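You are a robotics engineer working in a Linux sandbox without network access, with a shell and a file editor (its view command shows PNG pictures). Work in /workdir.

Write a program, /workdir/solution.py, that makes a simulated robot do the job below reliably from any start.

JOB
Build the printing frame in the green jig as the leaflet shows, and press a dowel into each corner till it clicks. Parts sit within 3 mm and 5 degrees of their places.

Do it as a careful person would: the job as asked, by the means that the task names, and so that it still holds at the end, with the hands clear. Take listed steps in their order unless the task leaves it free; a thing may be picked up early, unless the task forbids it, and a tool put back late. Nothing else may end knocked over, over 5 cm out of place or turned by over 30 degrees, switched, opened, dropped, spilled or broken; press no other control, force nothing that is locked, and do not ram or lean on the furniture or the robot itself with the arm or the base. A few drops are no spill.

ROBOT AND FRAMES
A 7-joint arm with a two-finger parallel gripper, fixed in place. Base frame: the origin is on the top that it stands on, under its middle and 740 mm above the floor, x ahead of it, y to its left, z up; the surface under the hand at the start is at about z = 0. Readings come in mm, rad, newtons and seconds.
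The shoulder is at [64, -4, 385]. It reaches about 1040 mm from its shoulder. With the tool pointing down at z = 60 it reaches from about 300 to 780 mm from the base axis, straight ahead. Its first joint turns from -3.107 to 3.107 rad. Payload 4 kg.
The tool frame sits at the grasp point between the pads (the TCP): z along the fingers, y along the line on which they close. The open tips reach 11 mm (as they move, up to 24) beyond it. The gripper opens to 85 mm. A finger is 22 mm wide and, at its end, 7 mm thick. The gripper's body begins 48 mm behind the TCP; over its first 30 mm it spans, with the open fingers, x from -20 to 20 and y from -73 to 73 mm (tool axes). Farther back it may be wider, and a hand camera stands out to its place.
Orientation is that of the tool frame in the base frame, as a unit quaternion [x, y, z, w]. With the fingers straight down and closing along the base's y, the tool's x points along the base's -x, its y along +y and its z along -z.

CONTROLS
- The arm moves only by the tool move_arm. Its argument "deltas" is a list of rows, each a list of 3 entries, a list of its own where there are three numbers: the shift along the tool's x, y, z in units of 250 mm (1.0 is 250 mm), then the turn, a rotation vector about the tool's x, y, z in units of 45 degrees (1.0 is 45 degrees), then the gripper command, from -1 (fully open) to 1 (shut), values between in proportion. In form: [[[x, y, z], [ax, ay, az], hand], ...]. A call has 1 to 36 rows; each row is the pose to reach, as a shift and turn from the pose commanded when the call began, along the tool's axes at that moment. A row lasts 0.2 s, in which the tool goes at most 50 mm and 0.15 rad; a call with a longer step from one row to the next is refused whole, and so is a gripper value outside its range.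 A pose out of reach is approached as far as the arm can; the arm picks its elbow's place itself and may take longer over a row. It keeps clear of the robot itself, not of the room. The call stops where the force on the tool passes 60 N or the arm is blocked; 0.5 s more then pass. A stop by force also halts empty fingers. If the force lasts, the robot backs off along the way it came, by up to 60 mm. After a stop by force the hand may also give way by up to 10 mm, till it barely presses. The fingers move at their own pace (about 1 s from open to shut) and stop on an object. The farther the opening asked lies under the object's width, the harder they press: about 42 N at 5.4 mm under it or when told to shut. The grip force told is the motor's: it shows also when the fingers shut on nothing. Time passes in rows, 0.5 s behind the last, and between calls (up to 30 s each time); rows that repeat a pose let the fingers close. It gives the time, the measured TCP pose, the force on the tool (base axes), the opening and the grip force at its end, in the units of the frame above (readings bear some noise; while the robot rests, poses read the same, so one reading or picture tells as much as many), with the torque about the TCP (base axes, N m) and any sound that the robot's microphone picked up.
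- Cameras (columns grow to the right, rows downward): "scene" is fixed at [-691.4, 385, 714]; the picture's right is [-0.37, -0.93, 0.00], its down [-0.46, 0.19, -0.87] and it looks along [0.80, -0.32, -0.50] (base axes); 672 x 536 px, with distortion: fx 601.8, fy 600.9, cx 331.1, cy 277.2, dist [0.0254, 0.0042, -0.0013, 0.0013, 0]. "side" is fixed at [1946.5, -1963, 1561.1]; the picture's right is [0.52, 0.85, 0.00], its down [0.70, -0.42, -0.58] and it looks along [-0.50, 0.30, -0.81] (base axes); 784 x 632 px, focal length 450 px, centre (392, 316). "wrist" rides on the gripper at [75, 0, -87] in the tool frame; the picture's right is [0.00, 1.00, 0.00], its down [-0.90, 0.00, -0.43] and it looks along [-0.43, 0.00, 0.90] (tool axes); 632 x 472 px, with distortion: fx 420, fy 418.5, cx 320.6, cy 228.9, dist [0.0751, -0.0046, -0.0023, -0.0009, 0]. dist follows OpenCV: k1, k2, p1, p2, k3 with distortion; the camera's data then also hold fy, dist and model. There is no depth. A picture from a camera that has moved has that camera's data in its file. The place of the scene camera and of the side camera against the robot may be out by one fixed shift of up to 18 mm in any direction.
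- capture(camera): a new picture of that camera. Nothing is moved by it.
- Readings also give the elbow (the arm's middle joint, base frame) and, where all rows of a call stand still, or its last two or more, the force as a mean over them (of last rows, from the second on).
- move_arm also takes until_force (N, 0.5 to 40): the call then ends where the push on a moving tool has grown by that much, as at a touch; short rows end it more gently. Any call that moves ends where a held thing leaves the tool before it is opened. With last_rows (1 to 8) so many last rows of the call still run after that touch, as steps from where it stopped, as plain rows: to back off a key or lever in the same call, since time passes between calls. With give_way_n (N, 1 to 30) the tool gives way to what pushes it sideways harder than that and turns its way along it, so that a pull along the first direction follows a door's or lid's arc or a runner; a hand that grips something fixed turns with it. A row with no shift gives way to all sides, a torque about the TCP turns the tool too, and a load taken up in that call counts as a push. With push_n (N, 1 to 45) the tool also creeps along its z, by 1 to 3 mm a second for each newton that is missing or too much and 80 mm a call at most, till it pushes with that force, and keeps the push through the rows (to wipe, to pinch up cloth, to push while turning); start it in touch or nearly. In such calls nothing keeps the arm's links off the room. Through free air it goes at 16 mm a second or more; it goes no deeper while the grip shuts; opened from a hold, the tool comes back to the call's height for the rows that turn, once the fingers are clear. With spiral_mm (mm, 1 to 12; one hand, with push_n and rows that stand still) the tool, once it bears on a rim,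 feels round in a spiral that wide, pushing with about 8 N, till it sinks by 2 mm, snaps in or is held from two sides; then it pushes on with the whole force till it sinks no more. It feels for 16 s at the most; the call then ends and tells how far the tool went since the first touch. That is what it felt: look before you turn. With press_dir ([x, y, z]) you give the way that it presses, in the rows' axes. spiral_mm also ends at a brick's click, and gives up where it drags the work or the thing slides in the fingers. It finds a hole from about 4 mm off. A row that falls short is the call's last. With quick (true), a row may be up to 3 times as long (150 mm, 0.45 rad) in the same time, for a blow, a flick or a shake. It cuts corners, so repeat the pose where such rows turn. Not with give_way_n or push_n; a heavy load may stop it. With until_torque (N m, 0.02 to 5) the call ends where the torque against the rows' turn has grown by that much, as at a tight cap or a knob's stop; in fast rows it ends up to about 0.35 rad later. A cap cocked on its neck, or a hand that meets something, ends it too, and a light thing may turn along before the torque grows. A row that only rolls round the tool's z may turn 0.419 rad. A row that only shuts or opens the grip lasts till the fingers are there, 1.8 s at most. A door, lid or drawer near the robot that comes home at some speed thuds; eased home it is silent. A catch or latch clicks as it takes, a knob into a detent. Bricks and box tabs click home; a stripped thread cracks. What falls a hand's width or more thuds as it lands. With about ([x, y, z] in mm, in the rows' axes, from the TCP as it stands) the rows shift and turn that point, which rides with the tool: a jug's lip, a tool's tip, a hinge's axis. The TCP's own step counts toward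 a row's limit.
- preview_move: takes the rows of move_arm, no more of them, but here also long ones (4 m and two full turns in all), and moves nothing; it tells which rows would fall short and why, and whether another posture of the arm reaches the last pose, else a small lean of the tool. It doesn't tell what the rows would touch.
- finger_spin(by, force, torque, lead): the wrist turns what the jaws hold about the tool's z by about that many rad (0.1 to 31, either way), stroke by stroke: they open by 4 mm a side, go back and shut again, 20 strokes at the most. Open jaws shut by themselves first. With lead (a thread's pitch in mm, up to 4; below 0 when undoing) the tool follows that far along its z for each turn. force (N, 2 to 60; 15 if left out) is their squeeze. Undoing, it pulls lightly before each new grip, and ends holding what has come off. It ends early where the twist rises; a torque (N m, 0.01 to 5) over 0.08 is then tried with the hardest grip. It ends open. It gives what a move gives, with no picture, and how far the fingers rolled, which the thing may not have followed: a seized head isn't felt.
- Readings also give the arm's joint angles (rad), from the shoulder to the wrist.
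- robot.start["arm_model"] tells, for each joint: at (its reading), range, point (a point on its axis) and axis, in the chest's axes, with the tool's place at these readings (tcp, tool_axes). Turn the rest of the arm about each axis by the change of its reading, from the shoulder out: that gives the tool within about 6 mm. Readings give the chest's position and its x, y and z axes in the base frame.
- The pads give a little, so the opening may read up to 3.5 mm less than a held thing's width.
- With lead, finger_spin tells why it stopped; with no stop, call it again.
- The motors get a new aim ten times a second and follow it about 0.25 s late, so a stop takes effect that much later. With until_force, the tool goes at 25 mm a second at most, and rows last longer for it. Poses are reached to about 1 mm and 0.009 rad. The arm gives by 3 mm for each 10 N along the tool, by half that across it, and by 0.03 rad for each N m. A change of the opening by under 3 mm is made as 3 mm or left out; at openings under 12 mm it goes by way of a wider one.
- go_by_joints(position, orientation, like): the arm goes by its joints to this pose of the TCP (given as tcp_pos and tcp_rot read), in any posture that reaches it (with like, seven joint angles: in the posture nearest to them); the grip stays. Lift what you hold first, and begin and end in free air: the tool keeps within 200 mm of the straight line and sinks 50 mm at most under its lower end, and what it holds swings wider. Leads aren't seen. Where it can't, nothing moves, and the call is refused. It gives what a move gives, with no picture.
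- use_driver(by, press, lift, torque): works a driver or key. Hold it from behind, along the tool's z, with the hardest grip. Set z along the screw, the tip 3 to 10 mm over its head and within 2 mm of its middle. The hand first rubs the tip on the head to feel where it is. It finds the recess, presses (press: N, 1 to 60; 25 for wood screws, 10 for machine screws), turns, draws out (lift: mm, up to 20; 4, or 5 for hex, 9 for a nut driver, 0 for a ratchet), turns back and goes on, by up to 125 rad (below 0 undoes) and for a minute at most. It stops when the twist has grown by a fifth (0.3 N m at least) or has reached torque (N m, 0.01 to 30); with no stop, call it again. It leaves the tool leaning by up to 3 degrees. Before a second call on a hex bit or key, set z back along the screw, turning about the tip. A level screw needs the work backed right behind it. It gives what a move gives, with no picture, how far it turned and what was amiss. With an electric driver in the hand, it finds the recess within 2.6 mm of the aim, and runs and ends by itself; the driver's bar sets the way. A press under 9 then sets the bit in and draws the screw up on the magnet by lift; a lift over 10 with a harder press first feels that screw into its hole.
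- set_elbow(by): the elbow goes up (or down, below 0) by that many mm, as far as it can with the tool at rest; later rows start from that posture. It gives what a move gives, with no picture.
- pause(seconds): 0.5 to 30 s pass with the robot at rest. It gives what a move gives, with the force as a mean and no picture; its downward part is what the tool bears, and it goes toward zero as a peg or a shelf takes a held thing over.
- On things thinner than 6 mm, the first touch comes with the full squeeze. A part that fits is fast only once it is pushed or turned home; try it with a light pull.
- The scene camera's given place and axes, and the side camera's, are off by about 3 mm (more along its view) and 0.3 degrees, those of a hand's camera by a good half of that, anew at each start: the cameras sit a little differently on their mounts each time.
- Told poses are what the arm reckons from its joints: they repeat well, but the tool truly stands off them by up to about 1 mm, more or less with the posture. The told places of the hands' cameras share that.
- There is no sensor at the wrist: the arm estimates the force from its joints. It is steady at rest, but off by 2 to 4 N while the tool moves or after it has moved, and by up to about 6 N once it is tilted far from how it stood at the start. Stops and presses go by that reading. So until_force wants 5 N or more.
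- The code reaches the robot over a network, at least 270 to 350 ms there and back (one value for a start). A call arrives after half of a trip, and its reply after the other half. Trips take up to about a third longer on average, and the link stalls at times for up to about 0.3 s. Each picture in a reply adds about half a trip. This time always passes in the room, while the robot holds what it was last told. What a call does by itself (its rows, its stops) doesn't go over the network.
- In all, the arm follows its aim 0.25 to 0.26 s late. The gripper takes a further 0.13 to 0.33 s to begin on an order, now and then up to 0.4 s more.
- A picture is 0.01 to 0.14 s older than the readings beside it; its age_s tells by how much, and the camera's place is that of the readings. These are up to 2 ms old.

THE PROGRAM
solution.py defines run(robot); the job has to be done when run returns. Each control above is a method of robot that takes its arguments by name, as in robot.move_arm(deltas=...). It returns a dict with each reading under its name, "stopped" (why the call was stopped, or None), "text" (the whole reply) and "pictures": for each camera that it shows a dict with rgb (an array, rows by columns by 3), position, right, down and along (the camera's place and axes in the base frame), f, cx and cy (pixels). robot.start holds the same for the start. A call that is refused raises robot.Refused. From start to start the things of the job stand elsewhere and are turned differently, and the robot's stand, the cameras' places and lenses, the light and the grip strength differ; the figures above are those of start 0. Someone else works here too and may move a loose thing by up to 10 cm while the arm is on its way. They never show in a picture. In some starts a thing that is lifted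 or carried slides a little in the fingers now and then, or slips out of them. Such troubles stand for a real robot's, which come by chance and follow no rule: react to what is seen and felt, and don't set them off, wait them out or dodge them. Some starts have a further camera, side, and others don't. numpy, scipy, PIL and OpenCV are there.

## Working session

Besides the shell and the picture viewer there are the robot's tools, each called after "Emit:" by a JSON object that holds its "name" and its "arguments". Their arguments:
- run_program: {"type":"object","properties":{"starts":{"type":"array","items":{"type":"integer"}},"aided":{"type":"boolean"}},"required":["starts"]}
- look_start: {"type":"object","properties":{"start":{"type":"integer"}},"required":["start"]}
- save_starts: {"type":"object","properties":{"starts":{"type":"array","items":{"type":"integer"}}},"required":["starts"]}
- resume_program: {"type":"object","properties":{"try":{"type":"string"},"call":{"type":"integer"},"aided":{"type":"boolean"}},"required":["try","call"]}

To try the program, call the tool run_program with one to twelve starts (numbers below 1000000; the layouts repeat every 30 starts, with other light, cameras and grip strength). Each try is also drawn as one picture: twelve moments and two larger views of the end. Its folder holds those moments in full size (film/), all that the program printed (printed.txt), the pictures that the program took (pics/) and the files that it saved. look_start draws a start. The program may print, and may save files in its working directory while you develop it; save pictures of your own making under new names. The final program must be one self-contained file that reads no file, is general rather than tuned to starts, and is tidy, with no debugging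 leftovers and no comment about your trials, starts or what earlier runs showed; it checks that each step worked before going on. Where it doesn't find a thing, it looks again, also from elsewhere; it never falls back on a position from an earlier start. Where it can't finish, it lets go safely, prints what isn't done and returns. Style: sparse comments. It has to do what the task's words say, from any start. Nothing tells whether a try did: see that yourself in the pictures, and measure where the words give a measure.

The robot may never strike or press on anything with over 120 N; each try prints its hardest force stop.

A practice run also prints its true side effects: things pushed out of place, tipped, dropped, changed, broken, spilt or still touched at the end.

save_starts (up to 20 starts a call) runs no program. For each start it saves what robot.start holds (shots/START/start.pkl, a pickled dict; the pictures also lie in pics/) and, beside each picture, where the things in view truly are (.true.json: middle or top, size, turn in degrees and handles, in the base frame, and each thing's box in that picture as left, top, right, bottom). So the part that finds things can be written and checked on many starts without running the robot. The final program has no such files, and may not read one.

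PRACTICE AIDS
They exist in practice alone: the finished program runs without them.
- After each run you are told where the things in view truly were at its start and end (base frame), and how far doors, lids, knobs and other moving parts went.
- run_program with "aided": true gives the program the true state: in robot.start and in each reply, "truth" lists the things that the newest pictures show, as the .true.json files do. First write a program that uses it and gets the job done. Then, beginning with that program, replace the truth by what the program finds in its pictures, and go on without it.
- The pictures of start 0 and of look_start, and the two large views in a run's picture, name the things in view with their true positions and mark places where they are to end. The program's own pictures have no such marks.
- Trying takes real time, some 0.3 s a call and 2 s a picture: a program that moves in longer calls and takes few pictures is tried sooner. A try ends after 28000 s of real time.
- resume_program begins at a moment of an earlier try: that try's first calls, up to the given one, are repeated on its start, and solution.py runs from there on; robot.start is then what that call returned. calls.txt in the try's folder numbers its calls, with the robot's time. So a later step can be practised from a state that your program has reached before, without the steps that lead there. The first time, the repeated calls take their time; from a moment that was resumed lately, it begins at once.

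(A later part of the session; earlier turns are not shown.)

```bash
cd /workdir; cat src/40_view.py src/45_fit.py
```

```text
# ---------------------------------------------------------------- pictures

FINGER_ZONE = [block((-11.5, 11.5), (0, 8), (-39, 0.3)), block((-9, 9), (0, 14.5), (-50, -6)),
               block((-21, 21), (-2, 36), (-62, -37))]


def camera_pose(picture):
    axes = np.array([picture["right"], picture["down"], picture["along"]], float).T
    return pose(picture["position"], Rotation.from_matrix(axes).as_matrix())


class Camera:
    """What holds for all wrist pictures: the mount, its error and the colour of the table."""

    def __init__(self, mount):
        self.mount, self.error = mount, np.eye(4)
        self.greys = []

    def grey(self):
        return np.median(self.greys, 0)


class View:
    """A wrist picture with its camera model."""

    def __init__(self, picture, camera, opening):
        self.camera, self.opening = camera, opening
        self.tool = camera_pose(picture) @ inv(camera.mount)
        self.focal = np.array([picture["f"], picture.get("fy", picture["f"])], float)
        self.centre = np.array([picture["cx"], picture["cy"]], float)
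        self.dist = np.array(picture.get("dist", np.zeros(5)), float)
        self.size = np.array(picture["rgb"].shape[1::-1])
        self.raw = cv2.GaussianBlur(np.asarray(picture["rgb"], np.float32), (0, 0), 0.7) + 4
        self.free = self.beside_fingers()
        self.balanced, self.images = None, {}

    def imagined(self, tool, opening=None):
        """What the camera would cover from another pose."""
        view = copy.copy(self)
        view.tool = tool
        if opening is not None:
            view.opening = opening
            view.free = view.beside_fingers()
        return view

    @property
    def rgb(self):
        """Colours scaled so that the table is a middle grey."""
        if self.balanced is None:
            a, b, g = self.camera.grey()
            self.balanced = self.raw * (110 * np.exp([-a - g, -g, b - g])).astype(np.float32)
        return self.balanced

    def tones(self, blur=0.8):
        """Logarithms of red over green, green over blue, and green over the table's."""
        r, g, b = np.log(cv2.GaussianBlur(self.rgb, (0, 0), blur) / 110).transpose(2, 0, 1)
        return r - g, g - b, g

    def note_grey(self):
        r, g, b = np.log(cv2.blur(self.raw, (5, 5))[::6, ::6]).reshape(-1, 3).T
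        uv = grid(*[np.arange(0, n, 6) for n in self.size[::-1]])[:, ::-1]
        radius = norm(self.on_level(uv, 0)[:, :2])
        table = (np.abs(r - g) < 0.11) & (np.abs(g - b - 0.12) < 0.16) & (g > np.median(g) - 0.2) & (radius < 750)
        self.camera.greys += np.c_[r - g, g - b, g][table][::5].tolist()

    @property
    def T(self):
        return self.tool @ self.camera.mount @ self.camera.error

    @property
    def eye(self):
        return self.T[:3, 3]

    def pixels(self, c):
        depth = np.maximum(c[..., 2], 1.0)
        x, y = np.clip(c[..., 0] / depth, -2, 2), np.clip(c[..., 1] / depth, -2, 2)
        k1, k2, p1, p2, k3 = self.dist
        r = np.minimum(x * x + y * y, 2.0)
        gain = 1 + r * (k1 + r * (k2 + r * k3))
        return np.stack([x * gain + 2 * p1 * x * y + p2 * (r + 2 * x * x),
                         y * gain + p1 * (r + 2 * y * y) + 2 * p2 * x * y], -1) * self.focal + self.centre

    def project(self, points):
        return self.pixels(apply(inv(self.T), points))

    def rays(self, uv):
        K = np.array([[self.focal[0], 0, self.centre[0]], [0, self.focal[1], self.centre[1]], [0, 0, 1]])
        xy = cv2.undistortPoints(np.array(uv, float).reshape(-1, 1, 2), K, self.dist).reshape(-1, 2)
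        return unit(np.c_[xy, np.ones(len(xy))] @ self.T[:3, :3].T)

    def on_level(self, uv, z):
        rays = self.rays(uv)
        return self.eye + rays * ((z - self.eye[2]) / np.minimum(rays[:, 2], -0.05))[:, None]

    def beside_fingers(self):
        mask = np.ones(self.size[::-1], np.float32)
        for side in (1, -1):
            for box in FINGER_ZONE:
                corners = apply(box.T, grid(*[(-h, h) for h in box.half]))
                corners = (corners + [0, self.opening / 2, tip_reach(self.opening)]) * [1, side, 1]
                uv = self.project(apply(self.tool, corners))
                cv2.fillConvexPoly(mask, cv2.convexHull(np.round(uv).astype(np.int32)), 0)
        return cv2.erode(mask, np.ones((5, 5), np.uint8))

    def sample(self, image, uv):
        """Values of an image at pixel places of any shape; zero outside."""
        at = uv.reshape(-1, 2).astype(np.float32)
        n = len(at)
        at = np.r_[at, np.zeros((-n % 256 or 256, 2), np.float32)].reshape(-1, 256, 2)
        values = cv2.remap(image, at, None, cv2.INTER_LINEAR)
        return values.reshape(-1, *image.shape[2:])[:n].reshape(uv.shape[:-1] + image.shape[2:])

    def sees(self, points, boxes=()):
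        seen = self.sample(self.free, self.project(points)) > 0.99
        for box in boxes:
            seen &= ~box.hides(self.eye, points)
        return seen


# ---------------------------------------------------------------- fitting shapes to pictures

def twist(x):
    return pose(x[:3]) @ turn(*x[3:6])


class Match:
    """The picture's edges that lie across a shape's visible edge points.

    The boxes in others may hide the shape; against those in alike it may look lighter or darker.
    """

    def __init__(self, view, shape, T, reach, others=(), alike=()):
        self.view = view
        eye = apply(inv(T), view.eye)
        point, _, face, flank, _ = shape.edges.transpose(1, 0, 2)
        sight = unit(eye - point)
        facing, behind = (sight * face).sum(1), (sight * flank).sum(1)
        index = np.flatnonzero(np.where(shape.outline, (facing > 0) & (behind <= 0), facing > 0.15))
        points = apply(T, point[index] + 0.4 * sight[index])
        index = index[view.sees(points, [box.moved(T) for box in shape.boxes] + list(others))]
        point, along, face, flank, signal = shape.edges[index].transpose(1, 0, 2)
        uv = view.project(apply(T, point))
        tangent = view.project(apply(T, point + 0.5 * along)) - uv
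        out = flank - face * (face * flank).sum(1, keepdims=True) + 1e-3 * face
        normal = unit(tangent[:, ::-1] * (1, -1))
        normal *= np.sign(((view.project(apply(T, point + 0.5 * unit(out))) - uv) * normal).sum(1))[:, None]
        scale = view.focal[0] / norm(eye - point)
        width = np.maximum(reach * scale, 2.0)
        offsets = np.arange(-1, 1.01, 0.5 / np.ceil(width.max(initial=2) + 2)) * np.ceil(width.max(initial=2) + 2)
        line = uv[:, None] + offsets[:, None] * normal[:, None]
        side = unit(tangent)[:, None] * np.clip(0.6 * scale, 0.7, 2)[:, None, None]
        colours = sum(view.sample(view.rgb, line + k * side) for k in (-1, 0, 1)) / 3
        clear = ndimage.minimum_filter1d(view.sample(view.free, line), 9, axis=1) > 0.99
        drop = -2 * ndimage.gaussian_filter1d((colours * signal[:, None]).sum(2), 1.2, axis=1, order=1)
        for box in alike:
            blends = box.hides(view.eye, view.eye + 4 * (apply(T, point) - view.eye))
            drop[blends] = np.abs(drop[blends])
        light = colours.mean((1, 2))[:, None] + 10
        peak = clear & (np.abs(offsets) <= width[:, None]) & (drop > 0.025 * light)
        peak[:, 1:-1] &= (drop[:, 1:-1] >= drop[:, :-2]) & (drop[:, 1:-1] > drop[:, 2:])
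        best = (peak * drop * np.exp(-0.7 * (offsets / width[:, None]) ** 2)).argmax(1).clip(1, len(offsets) - 2)
        rows = np.arange(len(best))
        a, b, c = drop[rows, best - 1], drop[rows, best], drop[rows, best + 1]
        found = peak[rows, best]
        offset = offsets[best] + 0.25 * (a - c) / np.minimum(a - 2 * b + c, -1e-6)
        self.expected = index[clear[:, len(offsets) // 2]]
        self.index, self.points, self.normal = index[found], point[found], normal[found]
        self.target = ((uv * normal).sum(1) + offset)[found]
        self.weight = np.clip(b / light[:, 0] / 0.1, 0.3, 1)[found]
        self.scale, self.width = scale[found], width[found]

    def misses(self, T):
        """Pixels by which the shape at T lies outside the edges found."""
        return (self.view.project(apply(T, self.points)) * self.normal).sum(1) - self.target


def solve(misses, x, loose, weight, tolerance):
    """Robust least squares; x is in units of its prior spread. Also gives the spread that remains."""
    now = misses(x * loose)
    J = np.stack([misses((x + 0.01 * e) * loose) - now for e in np.eye(len(x))], 1) / 0.01
    step = np.zeros(len(x))
    for soften in (3, 2, 1.4, 1, 1, 1):
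        w = weight / 0.5 ** 2 / (1 + ((now + J @ step) / (soften * tolerance)) ** 2) ** 2
        H = J.T @ (w[:, None] * J) + np.eye(len(x))
        step = -np.linalg.solve(H, J.T @ (w * now) + x)
    return x + step, np.sqrt(np.diag(np.linalg.inv(H))) * loose


class Fit:
    """Refines a shape's pose on the views. Each but the last may stand off a little, as the arm does."""

    def __init__(self, shape, T, views, loose, others=(), reaches=(6, 4, 2.5, 1.5, 1), alike=()):
        self.shape, self.views = shape, views
        loose = np.r_[loose[:3], np.radians(loose[3:]), np.full(3 * len(views) - 3, 0.4)]
        x = np.zeros(len(loose))

        def poses(x):
            return [pose(offset) @ T @ twist(x) for offset in np.r_[x[6:], 0, 0, 0].reshape(-1, 3)]

        def misses(x):
            return np.concatenate([m.misses(P) for m, P in zip(self.matches, poses(x))])

        for reach in reaches:
            self.matches = [Match(v, shape, P, reach, others, alike) for v, P in zip(views, poses(x * loose))]
            weight, width, scale = (np.concatenate([getattr(m, name) for m in self.matches])
                                    for name in ("weight", "width", "scale"))
            x, spread = solve(misses, x, loose, weight, 0.4 * width)
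        self.poses = poses(x * loose)
        self.T, self.spread = self.poses[-1], np.r_[spread[:3], np.degrees(spread[3:6])]
        hits = [np.abs(m.misses(P)) < np.maximum(0.7, 0.5 * m.scale) for m, P in zip(self.matches, self.poses)]
        self.hits = [m.index[hit] for m, hit in zip(self.matches, hits)]
        self.count = sum(len(hit) for hit in self.hits)
        got = [shape.worth[hit].sum() for hit in self.hits]
        due = [shape.worth[m.expected].sum() for m in self.matches]
        self.share, self.last_share = sum(got) / max(sum(due), 20), got[-1] / max(due[-1], 20)


def calibrate(camera, views, jig, boxes):
    """Finds the error of the camera's mount from views of the jig. Gives the jig's pose."""
    loose = np.r_[2, 2, 3, [0.15 * DEG] * 3, 5, 5, 0.15, 0.05 * DEG, 0.05 * DEG, 2 * DEG,
                  np.tile([0.4] * 3 + [0.03 * DEG] * 3, len(views))]
    x = np.zeros(len(loose))

    def poses(x):
        camera.error = twist(x)
        return [jig @ twist(x[6:]) @ twist(off) for off in x[12:].reshape(-1, 6)]

    def misses(x):
        return np.concatenate([m.misses(T) for m, T in zip(matches, poses(x))])

    for reach in (5, 3, 2, 1.2, 0.8):
        matches = [Match(view, JIG, T, reach, boxes) for view, T in zip(views, poses(x * loose))]
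        weight, width = (np.concatenate([getattr(m, name) for m in matches]) for name in ("weight", "width"))
        x, _ = solve(misses, x, loose, weight, 0.4 * width)
    camera.error = twist(x * loose)
    log("camera", (x * loose)[:3], np.degrees(x * loose)[3:6])
    return jig @ twist((x * loose)[6:])
```

```bash
cd /workdir; cat src/50_find.py
```

```text
# ---------------------------------------------------------------- finding things

def kept(work):
    """Works an image out once for each view."""
    def image(view):
        if work not in view.images:
            view.images[work] = work(view)
        return view.images[work]
    return image


@kept
def greenness(view):
    return ramp(view.tones()[0], -0.12, -0.22)


@kept
def woodness(view):
    a, b, _ = view.tones()
    return ramp(a, 0.08, 0.13) * ramp(a, 0.55, 0.45) * ramp(b, 0.04, 0.1)


@kept
def pinkness(view):
    a, b, g = view.tones(1.0)
    pink = ramp(a - 0.25 * b + 0.03 * g, 0.18, 0.215) * ramp(a, 0.55, 0.45) * ramp(g, -1.6, -1.2) * ramp(b, 0.08, 0.14)
    filled = cv2.morphologyEx(pink, cv2.MORPH_CLOSE, cv2.getStructuringElement(cv2.MORPH_ELLIPSE, (25, 25)))
    return np.where(view.raw[..., 0] > 225, filled, pink)


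def paperness(view):
    a, b, g = view.tones(2.0)
    paper = ramp(a - b, 0.015, 0.045) * ramp(a, 0.1, 0.07) * ramp(g, -0.35, -0.1)
    plain = ramp(np.abs(a), 0.1, 0.06) * (1 - paper)
    return paper - 0.7 * plain


@kept
def paleness(view):
    return np.log(np.maximum(view.rgb @ np.float32(PALE), 5) / 88)


class Chart:
    """A level grid on which views are laid over each other, to search them for a pattern."""

    def __init__(self, views, area, step, boxes):
        self.views, self.step, self.boxes = views, step, boxes
        x, y = (np.arange(low, high + step, step) for low, high in np.transpose(area))
        self.xy = grid(x, y).reshape(len(x), len(y), 2)

    def layers(self, z, images):
        """Each view's image at the height z, and where the view sees that."""
        points = np.dstack([self.xy, np.full(self.xy.shape[:2], z)])
        return [(view.sample(image, view.project(points)), view.sees(points, self.boxes))
                for view, image in zip(self.views, images)]

    @staticmethod
    def mean(layers):
        return sum(values * seen for values, seen in layers) / np.maximum(sum(seen for _, seen in layers), 1)

    def slopes(self, layers):
        """Gradients along x and y, at most 1 long."""
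        slopes = []
        for values, seen in layers:
            slope = np.array(np.gradient(cv2.GaussianBlur(values, (0, 0), 2.0 / self.step), self.step))
            slopes.append((slope / np.maximum(np.hypot(*slope), 0.05), ndimage.binary_erosion(seen, iterations=2)))
        return self.mean(slopes)

    def search(self, layers, pattern, radius, yaws, count=1, apart=20):
        """Best places as (score, x, y, yaw); pattern(u, v, yaw) weighs each layer in the thing's frame."""
        ticks = np.arange(-np.ceil(radius / self.step), np.ceil(radius / self.step) + 1) * self.step
        x, y = np.meshgrid(ticks, ticks, indexing="ij")
        layers = [np.float32(layer) for layer in layers]
        best, turned = np.full(self.xy.shape[:2], -np.inf), np.zeros(self.xy.shape[:2])
        for yaw in yaws:
            c, s = np.cos(yaw), np.sin(yaw)
            score = sum(cv2.filter2D(layer, -1, np.float32(kernel), borderType=cv2.BORDER_CONSTANT)
                        for layer, kernel in zip(layers, pattern(c * x + s * y, c * y - s * x, yaw)))
            turned[score > best] = yaw
            best = np.maximum(best, score)
        peaks = np.argwhere((best == ndimage.maximum_filter(best, int(apart / self.step) | 1)) & (best > 0))
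        found = [(best[i, j], *self.xy[i, j], turned[i, j]) for i, j in peaks]
        return sorted(found, reverse=True)[:count]


def patch(u, v, half_u, half_v, soft=3.0):
    return ramp(np.abs(u), half_u + soft / 2, half_u - soft / 2) * ramp(np.abs(v), half_v + soft / 2, half_v - soft / 2)


def share(weights):
    return weights / weights.sum()


def turns(end, step):
    return np.arange(0, end, step) * DEG


def best_fit(shape, guesses, views, loose, boxes, **options):
    fits = [Fit(shape, T, views, loose, boxes, **options) for T in guesses]
    return max(fits, key=lambda fit: fit.count, default=None)


def around(centre, half):
    return np.array([centre[:2]]) + [[-half], [half]]


WORKSPACE = np.array([(-520, -620), (1000, 1000)])


def blots(views, area, z, image, boxes, least, step=6.0):
    """Areas round the blots of one material that cover at least so many square mm."""
    chart = Chart(views, area, step, boxes)
    mask = chart.mean(chart.layers(z, [image(view) for view in views])) > 0.45
    labels, _ = ndimage.label(ndimage.binary_closing(mask, iterations=2))
    cells = [chart.xy[labels == k] for k in 1 + np.flatnonzero(np.bincount(labels.ravel())[1:] * step ** 2 > least)]
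    return [np.array([xy.min(0) - 25, xy.max(0) + 25]) for xy in cells]


def find_leaflet(views):
    images, levels = [paperness(view) for view in views], (0, 30, 80, 130, 180, 230, 265)

    def pattern(u, v, yaw):
        for z in levels:
            across = v - (z - 136) / np.tan(LEAFLET_SLOPE)
            if z in (0, 265):
                inward = across * (130 - z) > 0
                yield share(patch(u, across, 200, 16, 8) * inward) - share(patch(u, across, 200, 24, 8) * ~inward)
            else:
                yield share(patch(u, across, 210, 6, 8)) - 0.6 * share(patch(np.abs(u) - 230, across, 16, 6, 8))

    chart = Chart(views, WORKSPACE, 10.0, STAND)
    layers = [chart.mean(chart.layers(z, images)) for z in levels]
    found = [place for start in turns(360, 60)
             for place in chart.search(layers, pattern, 280, start + turns(60, 6), 2, 60)]
    found = sorted((place for place in found if place[0] > 2 and (flat(0, 0, 0, -place[3]) @ shift(*place[1:3]))[1, 3] > 200), reverse=True)
    log("leaflet", np.array(found[:3]))
    guesses = [flat(x, y, 136, yaw) @ turn(x=LEAFLET_SLOPE) for _, x, y, yaw in found[:2]]
    return best_fit(LEAFLET, guesses, views, (15, 6, 10, 0.3, 2, 2), STAND, reaches=(18, 12, 8, 4, 2))


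def find_jig(views, area, boxes):
    def pattern(u, v, yaw):
        inside = patch(u, v, 175, 125, 5)
        rim = inside - patch(u, v, 157, 107, 5)
        return [share(rim) + 0.5 * share(patch(u, v, 110, 60, 5)) - share(patch(u, v, 193, 143, 5) - inside)]

    guesses = []
    for part in blots(views, area, DECK, greenness, boxes, 15000):
        chart = Chart(views, part + [[-60], [60]], 5.0, boxes)
        green = chart.mean(chart.layers(DECK, [2 * greenness(view) - 1 for view in views]))
        guesses += [flat(x, y, 0, yaw) for score, x, y, yaw in chart.search([green], pattern, 245, turns(180, 3))
                    if score > 1]
    return best_fit(JIG, guesses, views, (8, 8, 1, 0.1, 0.1, 3), boxes, reaches=(10, 6, 4, 2.5, 1.5, 1))


def darkness(values, step):
    """How much darker than its surroundings a spot of a hole's size is."""
    size = int(17 / step) | 1
    closed = cv2.morphologyEx(values, cv2.MORPH_CLOSE, np.ones((size, size), np.uint8))
    return ramp(closed - values, 0.2, 0.8)


def find_rack(views, area, boxes):
    def pattern(u, v, yaw):
        inside = patch(u, v, 90, 115, 4)
        spots = sum(np.exp(-((u + 65) ** 2 + (v - y) ** 2) / 32) for y in (-75, -25, 25, 75))
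        return (share(inside) - share(patch(u, v, 106, 131, 4) - inside),
                1.5 * (share(spots) - share(patch(u + 65, v, 10, 95))))

    guesses = []
    for part in blots(views, area, BOARD, woodness, boxes, 15000):
        chart = Chart(views, part, 4.0, boxes)
        wood = chart.mean(chart.layers(BOARD, [2 * woodness(view) - 1 for view in views]))
        holes = chart.mean([(darkness(values, chart.step), seen)
                            for values, seen in chart.layers(18, [paleness(view) for view in views])])
        found = chart.search([wood, holes], pattern, 175, turns(360, 4), 2)
        log("rack", np.array(found))
        guesses += [flat(x, y, 0, yaw) @ shift(-65) for score, x, y, yaw in found if score > 1]
    return best_fit(RACK, guesses, views, (8, 8, 0.7, 0.1, 0.1, 3), boxes, reaches=(8, 5, 3, 2, 1))


def bar_places(shape, views, area, boxes, level):
    chart = Chart(views, area, 3.0, boxes)
    pale = chart.layers(level, [paleness(view) for view in views])
    wood = chart.mean(chart.layers(level, [2 * woodness(view) - 1 for view in views]))
    seen = np.max([seen for _, seen in pale], 0)
    holes = chart.mean([(darkness(values, chart.step), seen) for values, seen in pale])
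    end = shape.length / 2

    def pattern(u, v, yaw):
        sides = share(patch(u, np.abs(v) - BAR_WIDTH / 2, end, 1.5))
        ends = share(patch(np.abs(u) - end, v, 1.5, 11))
        du, dv = -0.25 * ends * np.sign(u), -sides * np.sign(v)
        inside = share(patch(u, v, end, 10))
        spots = share(np.exp(-((np.abs(u) - shape.hole_at) ** 2 + v ** 2) / 30))
        return (np.cos(yaw) * du - np.sin(yaw) * dv, np.sin(yaw) * du + np.cos(yaw) * dv,
                0.6 * inside, 0.4 * spots - 1.5 * inside, -0.8 * inside)

    return chart.search([*chart.slopes(pale), wood, holes, seen], pattern, end + 6, turns(180, 2), 6, 24)


BAR_FLAT, BAR_LOOSE = (8, 6, 1, 0.3, 0.5, 3), (8, 6, 4, 8, 3, 3)


def overlap(part, boxes):
    """The share of a part's core that lies inside the boxes."""
    core = part.core
    return np.mean(np.min([box.distance(core) for box in boxes] + [np.ones(len(core))], 0) < 0)


def in_line(a, b, eye):
    """Whether most of one of two parts shows in front of or behind the other."""
    return any(np.any([box.hides(eye, 2 * p.core - eye) for box in q.boxes], 0).mean() > 0.6 for p, q in ((a, b), (b, a)))


def sift(fits, least, taken):
    """The good fits as parts, best first, without those that clash with a better one or with the boxes taken."""
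    parts, taken = [], list(taken)
    for fit in sorted(fits, key=lambda fit: -fit.share):
        part = Part(fit.shape, fit.T, fit.views)
        log("  sift", fit.shape.length, fit.T[:3, 3], fit.share, fit.count, overlap(part, taken))
        if fit.share > least and overlap(part, taken) < 0.35:
            if not any(in_line(part, other, fit.views[-1].eye) for other in parts):
                parts.append(part)
                taken += part.boxes
    return parts


def ground(xy, boxes):
    """Height of the top of whatever lies at these places."""
    height = np.zeros(len(xy))
    for box in boxes:
        top = box.T[2, 3] + np.abs(box.T[2, :3]) @ box.half + box.radius
        over = box.distance(np.c_[xy, np.full(len(xy), box.T[2, 3])]) < 0
        height[over] = np.maximum(height[over], top)
    return height


def find_bars(shapes, views, area, screens, boxes, taken):
    """Bars that lie on the table, on the boxes or on each other."""
    def rests(fit):
        spheres = placed(fit.shape.spheres, fit.T)
        return -6 < (spheres[:, 2] - spheres[:, 3] - ground(spheres[:, :2], boxes + under)).min() < 13

    def fits_from(shape, T):
        fits = [Fit(shape, T, views, loose, screens, (8, 6, 4, 2.5, 1.5, 1)) for loose in (BAR_FLAT, BAR_LOOSE)]
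        return list(filter(rests, fits))

    found = []
    for level in (BOARD + BAR_HEIGHT, FRAME_TOP + 6):
        under = [box for bar in sift(found, 0.7, taken) for box in bar.boxes]
        fits = [fit for part in blots(views, area, level, woodness, screens, 2500) for shape in shapes
                for score, x, y, yaw in bar_places(shape, views, part, screens, level) if score > 0.2
                for fit in fits_from(shape, flat(x, y, level - BAR_HEIGHT / 2, yaw))]
        sure = [box for bar in sift(found + fits, 0.88, taken) for box in bar.boxes]
        found += fits + [fit for bar in sift(fits, 0.42, taken + sure)[:2] for shape in shapes
                         for along in range(-96, 97, 12) for fit in fits_from(shape, bar.T @ shift(along))]
    return sift(found, 0.7, taken)


def lying(x, y, z, yaw, slope=0.0):
    """Pose of a dowel whose axis points along yaw; its x axis points down."""
    return flat(x, y, z, yaw) @ turn(y=np.pi / 2 - slope)


def resting(x, y, yaw, boxes):
    """How a dowel comes to rest at this place."""
    s = span(-16.5, 16.5, 1.5)
    height = ground(np.array([x, y]) + s[:, None] * (np.cos(yaw), np.sin(yaw)), boxes)
    slopes = np.arange(-40, 41) * DEG
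    middles = (height - np.tan(slopes)[:, None] * s).max(1) + DOWEL_RADIUS / np.cos(slopes)
    return lying(x, y, middles.min(), yaw, slopes[middles.argmin()])


def pink_share(T, views, boxes):
    """How pink the dowel's visible middle is."""
    axis = apply(T, span(-13, 13, 2.6)[:, None] * UP)
    values = []
    for view in views:
        points = axis + 4 * unit(view.eye - axis)
        values += view.sample(pinkness(view), view.project(points))[view.sees(points, boxes)].tolist()
    return np.sum(values) / max(len(values), 6)


def dowel_places(view, area, boxes):
    """Points at the table's height behind which the view shows something like a dowel, with its heading."""
    def pattern(u, v, yaw):
        body = patch(u, v, 17, 4.5, 1.5)
        return [share(body) - 0.45 * share(patch(u, v, 22, 11, 1.5) - patch(u, v, 18, 6.5, 1.5))]

    places = []
    for part in blots([view], area, 8, pinkness, boxes, 60, 3.0):
        chart = Chart([view], part, 1.5, boxes)
        found = chart.search([chart.mean(chart.layers(8, [pinkness(view)]))], pattern, 26, turns(180, 6), 6, 14)
        places += [(np.array([x, y, 8]), yaw) for score, x, y, yaw in found if score > 0.3]
    return places


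def stands(T):
    return abs(T[2, 2]) > 0.85


def fit_dowel(T, views, screens, boxes, play=4.0):
    """Fits a dowel that stands, or that lies as the boxes under it let it."""
    def fit_from(T, loose, reaches):
        fit = Fit(DOWEL, T, views, loose, screens + boxes, reaches)
        fit.share = (0.3 + 0.7 * fit.share) * pink_share(fit.T, views, screens + boxes)
        fit.last_share = (0.3 + 0.7 * fit.last_share) * pink_share(fit.T, views[-1:], screens + boxes)
        return fit

    reaches = (play, 0.75 * play, 2, 1.5, 1)
    if stands(T):
        return fit_from(pose(T[:3, 3]), (play / 2, play / 2, 1.5, 2, 2, 0.01), reaches)
    free = fit_from(T, (1.0, play, play, 12, 4, 0.01), reaches)
    rest = resting(*free.T[:2, 3], np.arctan2(free.T[1, 2], free.T[0, 2]), boxes)
    snapped = fit_from(rest, (0.05, 2, 2, 5, 0.2, 0.01), (2.5, 1.5, 1, 1))
    return snapped if snapped.share > free.share - 0.12 else free


def find_dowels(views, area, screens, boxes, sockets, taken):
    """Dowels that lie or stand on the boxes or the table, or stand in the sockets.

    In a single view a lying dowel can look like a standing one; in doubt it is then given as standing.
    """
    guesses, view = [T for T in sockets if pink_share(T, views, screens) > 0.6], views[-1]
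    levels = np.array([0, BOARD, 18, DECK, 30, FRAME_TOP])

    def at_height(point, z):
        return (point + (view.eye - point) * (z - point[2]) / (view.eye[2] - point[2]))[:2]

    for point, yaw in dowel_places(view, area, screens):
        for z in levels + DOWEL_RADIUS:
            x, y = at_height(point, z)
            supported = np.abs(ground((x, y) + 5 * circle(8)[:, :2], boxes) + DOWEL_RADIUS - z).min() < 1.5
            for T in (resting(x, y, yaw, boxes), lying(x, y, z, yaw)):
                if supported and abs(T[2, 3] - z) < 4 and all(
                        norm(T[:3, 3] - G[:3, 3]) > 2 or abs(T[:3, 2] @ G[:3, 2]) < 0.99 for G in guesses):
                    guesses.append(T)
    for blot in blots([view], area, 8, pinkness, screens, 60, 3.0):
        for z in levels:
            xy = at_height(np.r_[blot.mean(0), 8], z + DOWEL_LENGTH / 2)
            if abs(ground(xy[None], boxes)[0] - z) < 1.5:
                guesses.append(shift(*xy, z + DOWEL_LENGTH / 2))
    fits = [fit_dowel(T, views, screens, boxes) for T in guesses]
    for fit in fits:
        fit.share += 0.05 * (stands(fit.T) and len(views) == 1)
    return sift([fit for fit in fits if stands(fit.T) or overlap(Part(DOWEL, fit.T), boxes) < 0.35], 0.55, taken)
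```

```bash
cd /workdir; cat src/60_look.py src/70_hands.py
```

```text
# ---------------------------------------------------------------- looking round

def ring_of_boxes(inner, height):
    return [Box(flat(60, 0, 0, a) @ shift(inner + 200), (200, 100 + 0.7 * inner, height)) for a in turns(360, 30)]


class Bench:
    """The arm, its camera and what is known of the things on the table."""

    def __init__(self, robot):
        self.robot, self.arm = robot, Arm(robot)
        self.planner = self.arm.planner
        picture = robot.start["pictures"]["wrist"]
        self.camera = Camera(inv(self.arm.T) @ camera_pose(picture))
        self.view = View(picture, self.camera, self.arm.width)
        self.leaflet = self.jig = self.rack = None
        self.loose, self.laid = [], {}

    def boxes(self, but=()):
        """The boxes of all the low things."""
        parts = [self.jig, self.rack] + self.loose + [self.in_jig(slot) for slot in self.laid if slot not in but]
        return [box for part in parts if part and part not in but for box in part.boxes]

    def screens(self):
        return STAND + (self.leaflet.boxes if self.leaflet else [])

    def in_jig(self, slot):
        return self.laid.get(slot, slot).moved(self.jig.T)

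    def carried(self, view):
        return self.arm.held.moved(view.tool).boxes if self.arm.held else []

    def snap(self):
        self.view = View(self.robot.capture(camera="wrist")["pictures"]["wrist"], self.camera, self.arm.width)
        note_view(self.view)
        return self.view

    def travel(self, options):
        """Goes to the cheapest of the options (cost, pose, posture) that there is a way to; gives its index."""
        self.planner.things = self.boxes()
        costs = [cost + 0.4 * np.abs(q - self.arm.q).max() + 0.08 * np.abs(q - self.arm.q).sum()
                 for cost, _, q in options]
        for k in np.argsort(costs)[:5]:
            if self.arm.go(*options[k][1:]):
                return k
        raise Trouble("there is no way for the arm")

    def look(self, points, distance, unlike=(), apart=25 * DEG, like=()):
        """Takes a picture of the points from about that far, and from a side unlike that of other views."""
        points = np.atleast_2d(points)
        centre = (points.min(0) + points.max(0)) / 2
        if not self.arm.held:
            self.arm.open(85)
        view, choices = self.view.imagined(np.eye(4), self.arm.width), []
        sight = view.rays([(view.centre[0], 0.34 * view.size[1])])[0]
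        ahead = np.arctan2(-sight[0], sight[2])
        for yaw, pitch, roll, far in grid(turns(360, 22.5), np.array([-30, -15, 0, 15, 30]) * DEG,
                                          np.array([-25, 0, 25]) * DEG, [1, 1.25]):
            T = turn(z=yaw) @ DOWNWARD @ turn(x=roll) @ turn(y=ahead + pitch)
            ray = T[:3, :3] @ sight
            T[:3, 3] = centre - far * distance * ray - T[:3, :3] @ view.eye
            cost = 10 * (1 + ray[2]) + 2 * (far - 1)
            cost += sum(10 * max(0, apart - np.arccos(min(1, ray @ unit(centre - other.eye)))) for other in unlike)
            cost += sum(1 + T[:2, 0] @ other.tool[:2, 0] for other in like)
            choices.append((cost + 12 * (1 - view.imagined(T).sees(points, self.screens()).mean()), T))
        self.planner.things, options = self.boxes(), []
        for cost, T in sorted(choices, key=lambda choice: choice[0]):
            if len(options) > 20 and cost > min(option[0] for option in options) + 1:
                break
            postures, _, strains = self.planner.follow([T])
            if len(postures):
                clear = self.planner.gap(postures, self.arm.spheres()) > 22
                options += [(cost + strain, T, q) for q, strain in zip(postures[clear], strains[clear])]
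        self.travel(options)
        return self.snap()

    def sweep(self, azimuths, radius=470):
        return [self.look((60 + radius * np.cos(a), radius * np.sin(a), 0) + grid([-60, 60], [-60, 60], [0]), 620)
                for a in np.array(azimuths) * DEG]

    def survey(self):
        """Finds the leaflet and the jig, and calibrates the camera on the jig. Gives the wide views."""
        self.arm.line(raised(self.arm.aim, max(0, 400 - self.arm.aim[2, 3])))
        self.planner.room = ring_of_boxes(300, 262) + ring_of_boxes(700, 2000)
        views, jig, leaflet = [self.view], None, None
        for azimuths in ((130, 85, 45, 5, -35), (-60, -15, 25, 65, 105, 155)):
            views += self.sweep(azimuths)
            for view in views:
                view.note_grey()
            leaflet = find_leaflet(views)
            self.leaflet = Part(LEAFLET, leaflet.T) if leaflet and leaflet.share > 0.25 else None
            jig = find_jig(views, WORKSPACE, self.screens())
            if self.leaflet and jig and jig.share > 0.5:
                break
        if not self.leaflet or not jig or jig.share <= 0.5:
            raise Trouble("the jig or the leaflet is not to be seen")
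        wall = Box(flat(*self.leaflet.at[:2], 0, heading(self.leaflet.T)) @ shift(y=600), (1200, 490, 2000))
        self.planner.room = self.leaflet.boxes + [wall]
        self.jig = Part(JIG, levelled(jig.T))
        close = []
        for _ in range(3):
            close.append(self.look(self.jig_corners(), 360, like=close[-1:], unlike=close, apart=18 * DEG))
        self.jig.T = levelled(calibrate(self.camera, views + close, self.jig.T, self.screens()))
        return views

    def jig_corners(self):
        return apply(self.jig.T, grid([-165, 0, 165], [-115, 0, 115], [DECK]))

    def wooden_areas(self, views):
        areas = blots(views, WORKSPACE, 15, woodness, self.screens() + self.frame_boxes() + self.jig.boxes, 2500)
        return [area for area in areas if self.within_reach(area.mean(0))]

    def frame_boxes(self):
        return [box for slot in self.laid for box in self.in_jig(slot).boxes]

    def take_stock(self, views):
        """Finds the rack, and looks closely at whatever the views show of wood."""
        rack = find_rack(views, WORKSPACE, self.screens() + self.jig.boxes)
        self.rack = Part(RACK, levelled(rack.T)) if rack and rack.share > 0.5 else None
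        for area in self.wooden_areas(views):
            self.scan(area)

    def within_reach(self, xy):
        point = np.r_[xy, 30, 0][None]
        return 130 < norm(xy - self.arm.kin.shoulder[:2]) < 900 and clearance(point, self.planner.room) > 0

    def scan(self, area, unlike=()):
        """Looks at an area from above and notes the loose parts in it."""
        view = self.look(grid(*np.linspace(*area, 4).T, [15]), np.clip(0.65 * norm(area[1] - area[0]), 270, 400), unlike)
        self.take_note(view, area + [[-100], [100]])

    def take_note(self, view, area):
        screens = self.screens() + self.carried(view)
        walls = screens + self.jig.boxes + self.frame_boxes()
        self.loose = [part for part in self.loose if (np.clip(part.at[:2], *area) != part.at[:2]).any()
                      or view.sees(part.core, walls).mean() < (0.9 if part.shape is DOWEL else 0.5)]
        self.check_rack(view, area)
        taken = self.frame_boxes() + [box for part in self.loose for box in part.boxes]
        rack = [block((-14, 14), (-95, 95), (0, 40)).moved(self.rack.T)] if self.rack else []
        bars = find_bars(self.wanted(LONG, SHORT), [view], area, screens, self.boxes(), taken + rack)
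        self.loose += bars
        taken += [box for bar in bars for box in bar.boxes]
        dowels = self.spot_dowels([view], area, screens, taken)
        upright = [dowel.at for dowel in dowels if stands(dowel.T)]
        if upright:
            log("upright", upright)
            dowels = self.spot_dowels([self.look(upright, 260, [view], 40 * DEG), view], area, screens, taken)
        self.loose += dowels
        for part in self.loose:
            log("loose", part.shape.name, part.at, np.degrees(Rotation.from_matrix(part.T[:3, :3]).as_euler("ZYX")))

    def spot_dowels(self, views, area, screens, taken):
        sockets = [self.rack.T @ shift(0, y, 23) for y in (-75, -25, 25, 75)] if self.rack else []
        in_frame = [self.in_jig(slot) for slot in self.laid if slot.shape is DOWEL]
        return [dowel for dowel in find_dowels(views, area, screens, self.boxes(), sockets, taken)
                if not any(in_line(dowel, other, views[-1].eye) for other in in_frame)]

    def wanted(self, *shapes):
        return [shape for shape in shapes if any(slot not in self.laid for slot in slots_for(shape))]

    def check_rack(self, view, area):
        if self.rack and not view.sees(apply(self.rack.T, [(0, -60, 18), (0, 60, 18)])).all():
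            return
        boxes = self.screens() + self.jig.boxes + self.frame_boxes() + self.carried(view)
        fit = self.rack and Fit(RACK, self.rack.T, [view], (3, 3, 0.5, 0.05, 0.05, 1), boxes)
        if not fit or fit.share < 0.45:
            fit = find_rack([view], area, boxes)
        log("rack fit", fit and (fit.share, fit.T[:3, 3]))
        if fit and fit.share > 0.45:
            self.rack = Part(RACK, levelled(fit.T))

    def refit_jig(self, view, hidden):
        boxes = self.screens() + self.boxes(but=[self.jig]) + self.carried(view) + hidden
        return Fit(JIG, self.jig.T, [view], (3, 3, 0.4, 0.05, 0.05, 1), boxes)

    def inspect(self, expected=()):
        """Looks at the jig from above and notes where it stands and where the bars lie in it."""
        hidden = [box for slot in expected for box in self.in_jig(slot).boxes]
        view = self.look(self.jig_corners(), 330)
        fit = self.refit_jig(view, hidden)
        log("inspect jig", fit.share, fit.T[:3, 3], heading(fit.T) / DEG)
        if fit.share < 0.55:
            views = [self.look(self.jig_corners(), 560, unlike=[view]), view]
            fit = find_jig(views, around(self.jig.at, 420), self.screens())
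            if not fit or fit.share < 0.4:
                raise Trouble("the jig is not to be seen")
            twin = np.cos(heading(fit.T) - heading(self.jig.T)) < 0
            self.jig.T = levelled(fit.T) @ turn(z=np.pi * twin)
            view = self.look(self.jig_corners(), 330)
            fit = self.refit_jig(view, hidden)
        self.jig.T = levelled(fit.T)
        for slot in SLOTS[:4]:
            if slot in self.laid or slot in expected:
                self.check_bar(slot, view, hidden if slot in self.laid else [])
        return view

    def check_bar(self, slot, view, hidden):
        """Notes a bar as laid where the view shows it seated, and as gone where the jig shows through."""
        bar, boxes = self.in_jig(slot), self.screens() + self.boxes(but=[slot]) + self.carried(view) + hidden
        fit = Fit(slot.shape, bar.T, [view], (1.5, 1.5, 0.5, 0.3, 0.1, 0.6), boxes, (4, 2.5, 1.5, 1))
        off = misfit(slot.shape, self.jig.T @ slot.T, fit.T)
        log("check", slot.shape.name, fit.share, off, (inv(self.jig.T) @ fit.T)[:3, 3])
        if fit.share > 0.7 and off.max() < 2.6:
            T = inv(self.jig.T) @ fit.T
            self.laid[slot] = Part(slot.shape, raised(levelled(T), BAR_LEVEL))
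        elif view.sample(greenness(view), view.project(bar.core)).mean() > 0.4:
            self.laid.pop(slot, None)


def misfit(shape, A, B):
    """How far the ends of a bar at B lie from those at A: along, across and above it."""
    ends = np.array([(-0.5, 0, 0), (0.5, 0, 0)]) * shape.length
    D = inv(A) @ B
    return np.abs(apply(D @ turn(z=np.pi * (D[0, 0] < 0)), ends) - ends).max(0)


# ---------------------------------------------------------------- taking and carrying

class Held(Part):
    """A part in the tool's frame, with its width between the fingers."""

    def __init__(self, shape, tool, width):
        super().__init__(shape, inv(tool))
        self.width = width
        self.release = width + 11


class Grip:
    """A way to take a part: the tool's pose in the part's frame, and how the part then sits in the tool."""

    def __init__(self, cost, tool, opening, held):
        self.cost, self.tool, self.opening, self.held = cost, tool, opening, held


class Leg:
    """A way from free air to a working pose and out again, with the postures that trace it."""

    def __init__(self, way_in, way_out, first, last, cost):
        self.way_in, self.way_out, self.T = way_in, way_out, way_out[0]
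        self.first, self.last, self.cost = first, last, cost


def fingertips(pitch, width, roll=0.0):
    """Pose of a tool that points down, with the lowest corners of its pads at the origin's height."""
    return shift(z=11 * abs(np.sin(pitch))) @ turn(x=roll) @ DOWNWARD @ turn(y=pitch) @ shift(z=-tip_reach(width))


def least_gap(spheres, corners, boxes, step=12.0, floor=0.0):
    return clearance(swept(spheres, trace(list(corners), step)), boxes, floor).min()


def hover_height(held):
    """How far above its place a part is clear of what it goes between."""
    return 28.0 if held and held.shape is SHORT else 17.0


class Hands(Bench):
    """Takes parts up and brings them to their places."""

    def way_up(self, T, hand, held, boxes, high):
        """Corners of a clear way from T into free air; it slides out low from under whatever overhangs."""
        fixed, up = self.planner.fixed(), unit(UP - T[:3, 1] * T[2, 1])
        spheres, lean = np.r_[hand, load_spheres(held)], np.r_[hand, load_spheres(held) - (0, 0, 0, 3)]
        low = pose(hover_height(held) * up) @ T
        if least_gap(lean, [T, low], fixed, floor=-np.inf) < 4:
            return None
        for reach in (0, 30, 60, 100, 150):
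            ways = [[T, low, pose(reach * side + 32 * up) @ T, pose(reach * side + high * up) @ T]
                    for side in circle(12 if reach else 1)]
            ways = [way for way in ways if least_gap(spheres, way[-1:], fixed) > 18]
            gaps = [min(least_gap(lean, way[1:3], fixed) - 4, least_gap(spheres, way[2:], fixed) - 6,
                        least_gap(spheres, way[1:], boxes) + 10 * (reach == 0) - 2) for way in ways]
            if max(gaps, default=0) > 0:
                return ways[np.argmax(gaps)]
        return None

    def leg(self, T, coming, leaving, boxes, high=80):
        """A leg to the tool pose T; coming and leaving are the opening and the part held on either way."""
        ways, crowding = [], 0.0
        up = unit(UP - T[:3, 1] * T[2, 1])
        hands = [hand_spheres(opening, fine=True) for opening, _ in (coming, leaving)]
        for hand in hands:
            low = pose(1.8 * up) @ T
            if clearance(placed(hand, low), boxes) < 1.2 or least_gap(hand, [low, pose(40 * up) @ T], boxes, 4) < 1.2:
                return None
            crowding = max(crowding, 5 - least_gap(hand, [pose(5 * up) @ T, pose(20 * up) @ T], boxes, 5))
        if not len(self.arm.kin.postures(T)):
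            return None
        for hand, (_, held) in zip(hands, (coming, leaving)):
            ways.append(self.way_up(T, hand, held, boxes, high))
            if ways[-1] is None:
                return None
        way_in, way_out = ways[0][::-1], ways[1]
        first, last, cost = self.planner.follow(trace(way_in + way_out[1:], 45))
        return Leg(way_in, way_out, first, last, cost + 0.5 * crowding) if len(first) else None

    def legs_for(self, held, goals, but=()):
        """Legs that put the held part at one of the goals."""
        boxes = self.boxes(but)
        legs = [self.leg(goal @ inv(held.T), (held.width, held), (held.release, None), boxes) for goal in goals]
        return [leg for leg in legs if leg]

    def choose(self, part, grips, goals):
        """The cheapest grip that takes the part and can also put it at a goal, as (cost, grip, leg); or None."""
        boxes, best, known = self.boxes(but=[part]), None, {}
        for grip in sorted(grips, key=lambda grip: grip.cost):
            if best and grip.cost > best[0] - 1.2:
                break
            key = grip.held.T.round(2).tobytes()
            if known.get(key) == []:
                continue
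            pick = self.leg(part.T @ grip.tool, (grip.opening, None), (grip.held.width, grip.held), boxes)
            if not pick:
                continue
            if key not in known:
                known[key] = self.legs_for(grip.held, goals(grip.held), [part])
            if known[key]:
                first, cost = (np.concatenate([getattr(leg, name) for leg in known[key]]) for name in ("first", "cost"))
                pick.cost += (cost + 0.3 * np.abs(pick.last[:, None] - first).max(2)).min(1)
                if not best or grip.cost + pick.cost.min() < best[0]:
                    best = grip.cost + pick.cost.min(), grip, pick
        log("choose", part.at, best and (round(best[0], 1), round(best[1].cost, 1), best[1].held.width, best[1].opening, best[1].held.T[:3, 3], best[2].T[:3, 2], len(known)))
        return best

    def enter(self, legs):
        """Goes to the start of the cheapest leg."""
        options = [(cost, leg.way_in[0], q) for leg in legs for q, cost in zip(leg.first, leg.cost)]
        return [leg for leg in legs for _ in leg.first][self.travel(options)]

    def approach(self, part, choice, choose, refit, opening=0):
        """Goes over a loose part and looks at it again. Gives the grip, and the leg put right by that look."""
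        for _ in range(3):
            _, grip, leg = choice
            self.arm.open(max(grip.opening, opening))
            self.enter([leg])
            views = part.views[-1:] + [self.snap()]
            fit = refit(views)
            log("hover fit", fit.share, fit.last_share, fit.T[:3, 3], fit.T[:3, 3] - part.at, np.degrees(rotvec(fit.T @ inv(part.T))))
            if fit.last_share < 0.55:
                raise Trouble("the " + part.shape.name + " is not where it was")
            change, part.T, part.views = fit.T @ inv(part.T), fit.T, views
            if norm(apply(change, leg.T[:3, 3]) - leg.T[:3, 3]) < 2.5 and norm(rotvec(change)) < 5 * DEG:
                self.arm.open(grip.opening)
                way_in, way_out = ([change @ T for T in way] for way in (leg.way_in, leg.way_out))
                return grip, Leg(way_in, way_out, leg.first, leg.last, leg.cost)
            choice = choose()
            if not choice:
                break
        raise Trouble("no grip reaches the " + part.shape.name)

    def close_on(self, part, grip):
        self.arm.grip(0)
        if not -3.5 < self.arm.width - grip.held.width < 3:
            raise Trouble("the fingers did not close on the " + part.shape.name)
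        self.loose.remove(part)
        self.arm.held = copy.copy(grip.held)

    def holds(self):
        return bool(self.arm.held) and -4.5 < self.arm.width - self.arm.held.width < 3

    def check_hold(self):
        if not self.holds():
            raise Trouble("the " + self.arm.held.shape.name + " left the fingers")

    def let_go(self, leg):
        """Opens the fingers and leaves by the leg's way out."""
        held, self.arm.held = self.arm.held, None
        self.arm.grip(held.release)
        start = pose((self.arm.aim[:3, 3] - leg.T[:3, 3]) * (1, 1, 0))
        self.arm.path([raised(self.arm.aim, 14)] + [start @ T for T in leg.way_out[2:]], 15)

    def spare_places(self, shape, upright=False):
        """Free places along the middle of the jig, where a part can be put down and taken anew."""
        if upright:
            places = [flat(u, 0, DECK + DOWEL_LENGTH / 2, yaw) for u in (0, -50, 50) for yaw in turns(360, 45)]
        elif shape is DOWEL:
            places = [lying(u, 0, DECK + DOWEL_RADIUS, yaw) for u in (0, -50, 50) for yaw in turns(360, 30)]
        else:
            places = [flat(0, 0, BAR_LEVEL, yaw + twin) for yaw in (0, -0.15, 0.15) for twin in (0, np.pi)]
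        boxes = self.boxes(but=[self.jig])
        places = [self.jig.T @ T for T in places]
        return [T for T in places if clearance(placed(shape.spheres, T), boxes, -np.inf) > 12]

    def lay_down(self, places):
        """Lays the held part at one of the places and looks at it there."""
        held = self.arm.held
        legs = self.legs_for(held, places)
        if not legs:
            raise Trouble("there is no place to put the " + held.shape.name + " down")
        leg = self.enter(legs)
        self.check_hold()
        self.arm.path(leg.way_in[1:-1], 15)
        self.arm.touch(raised(leg.T, -4), 6, 3)
        self.let_go(leg)
        self.scan(around((leg.T @ held.T)[:3, 3], 110))
```

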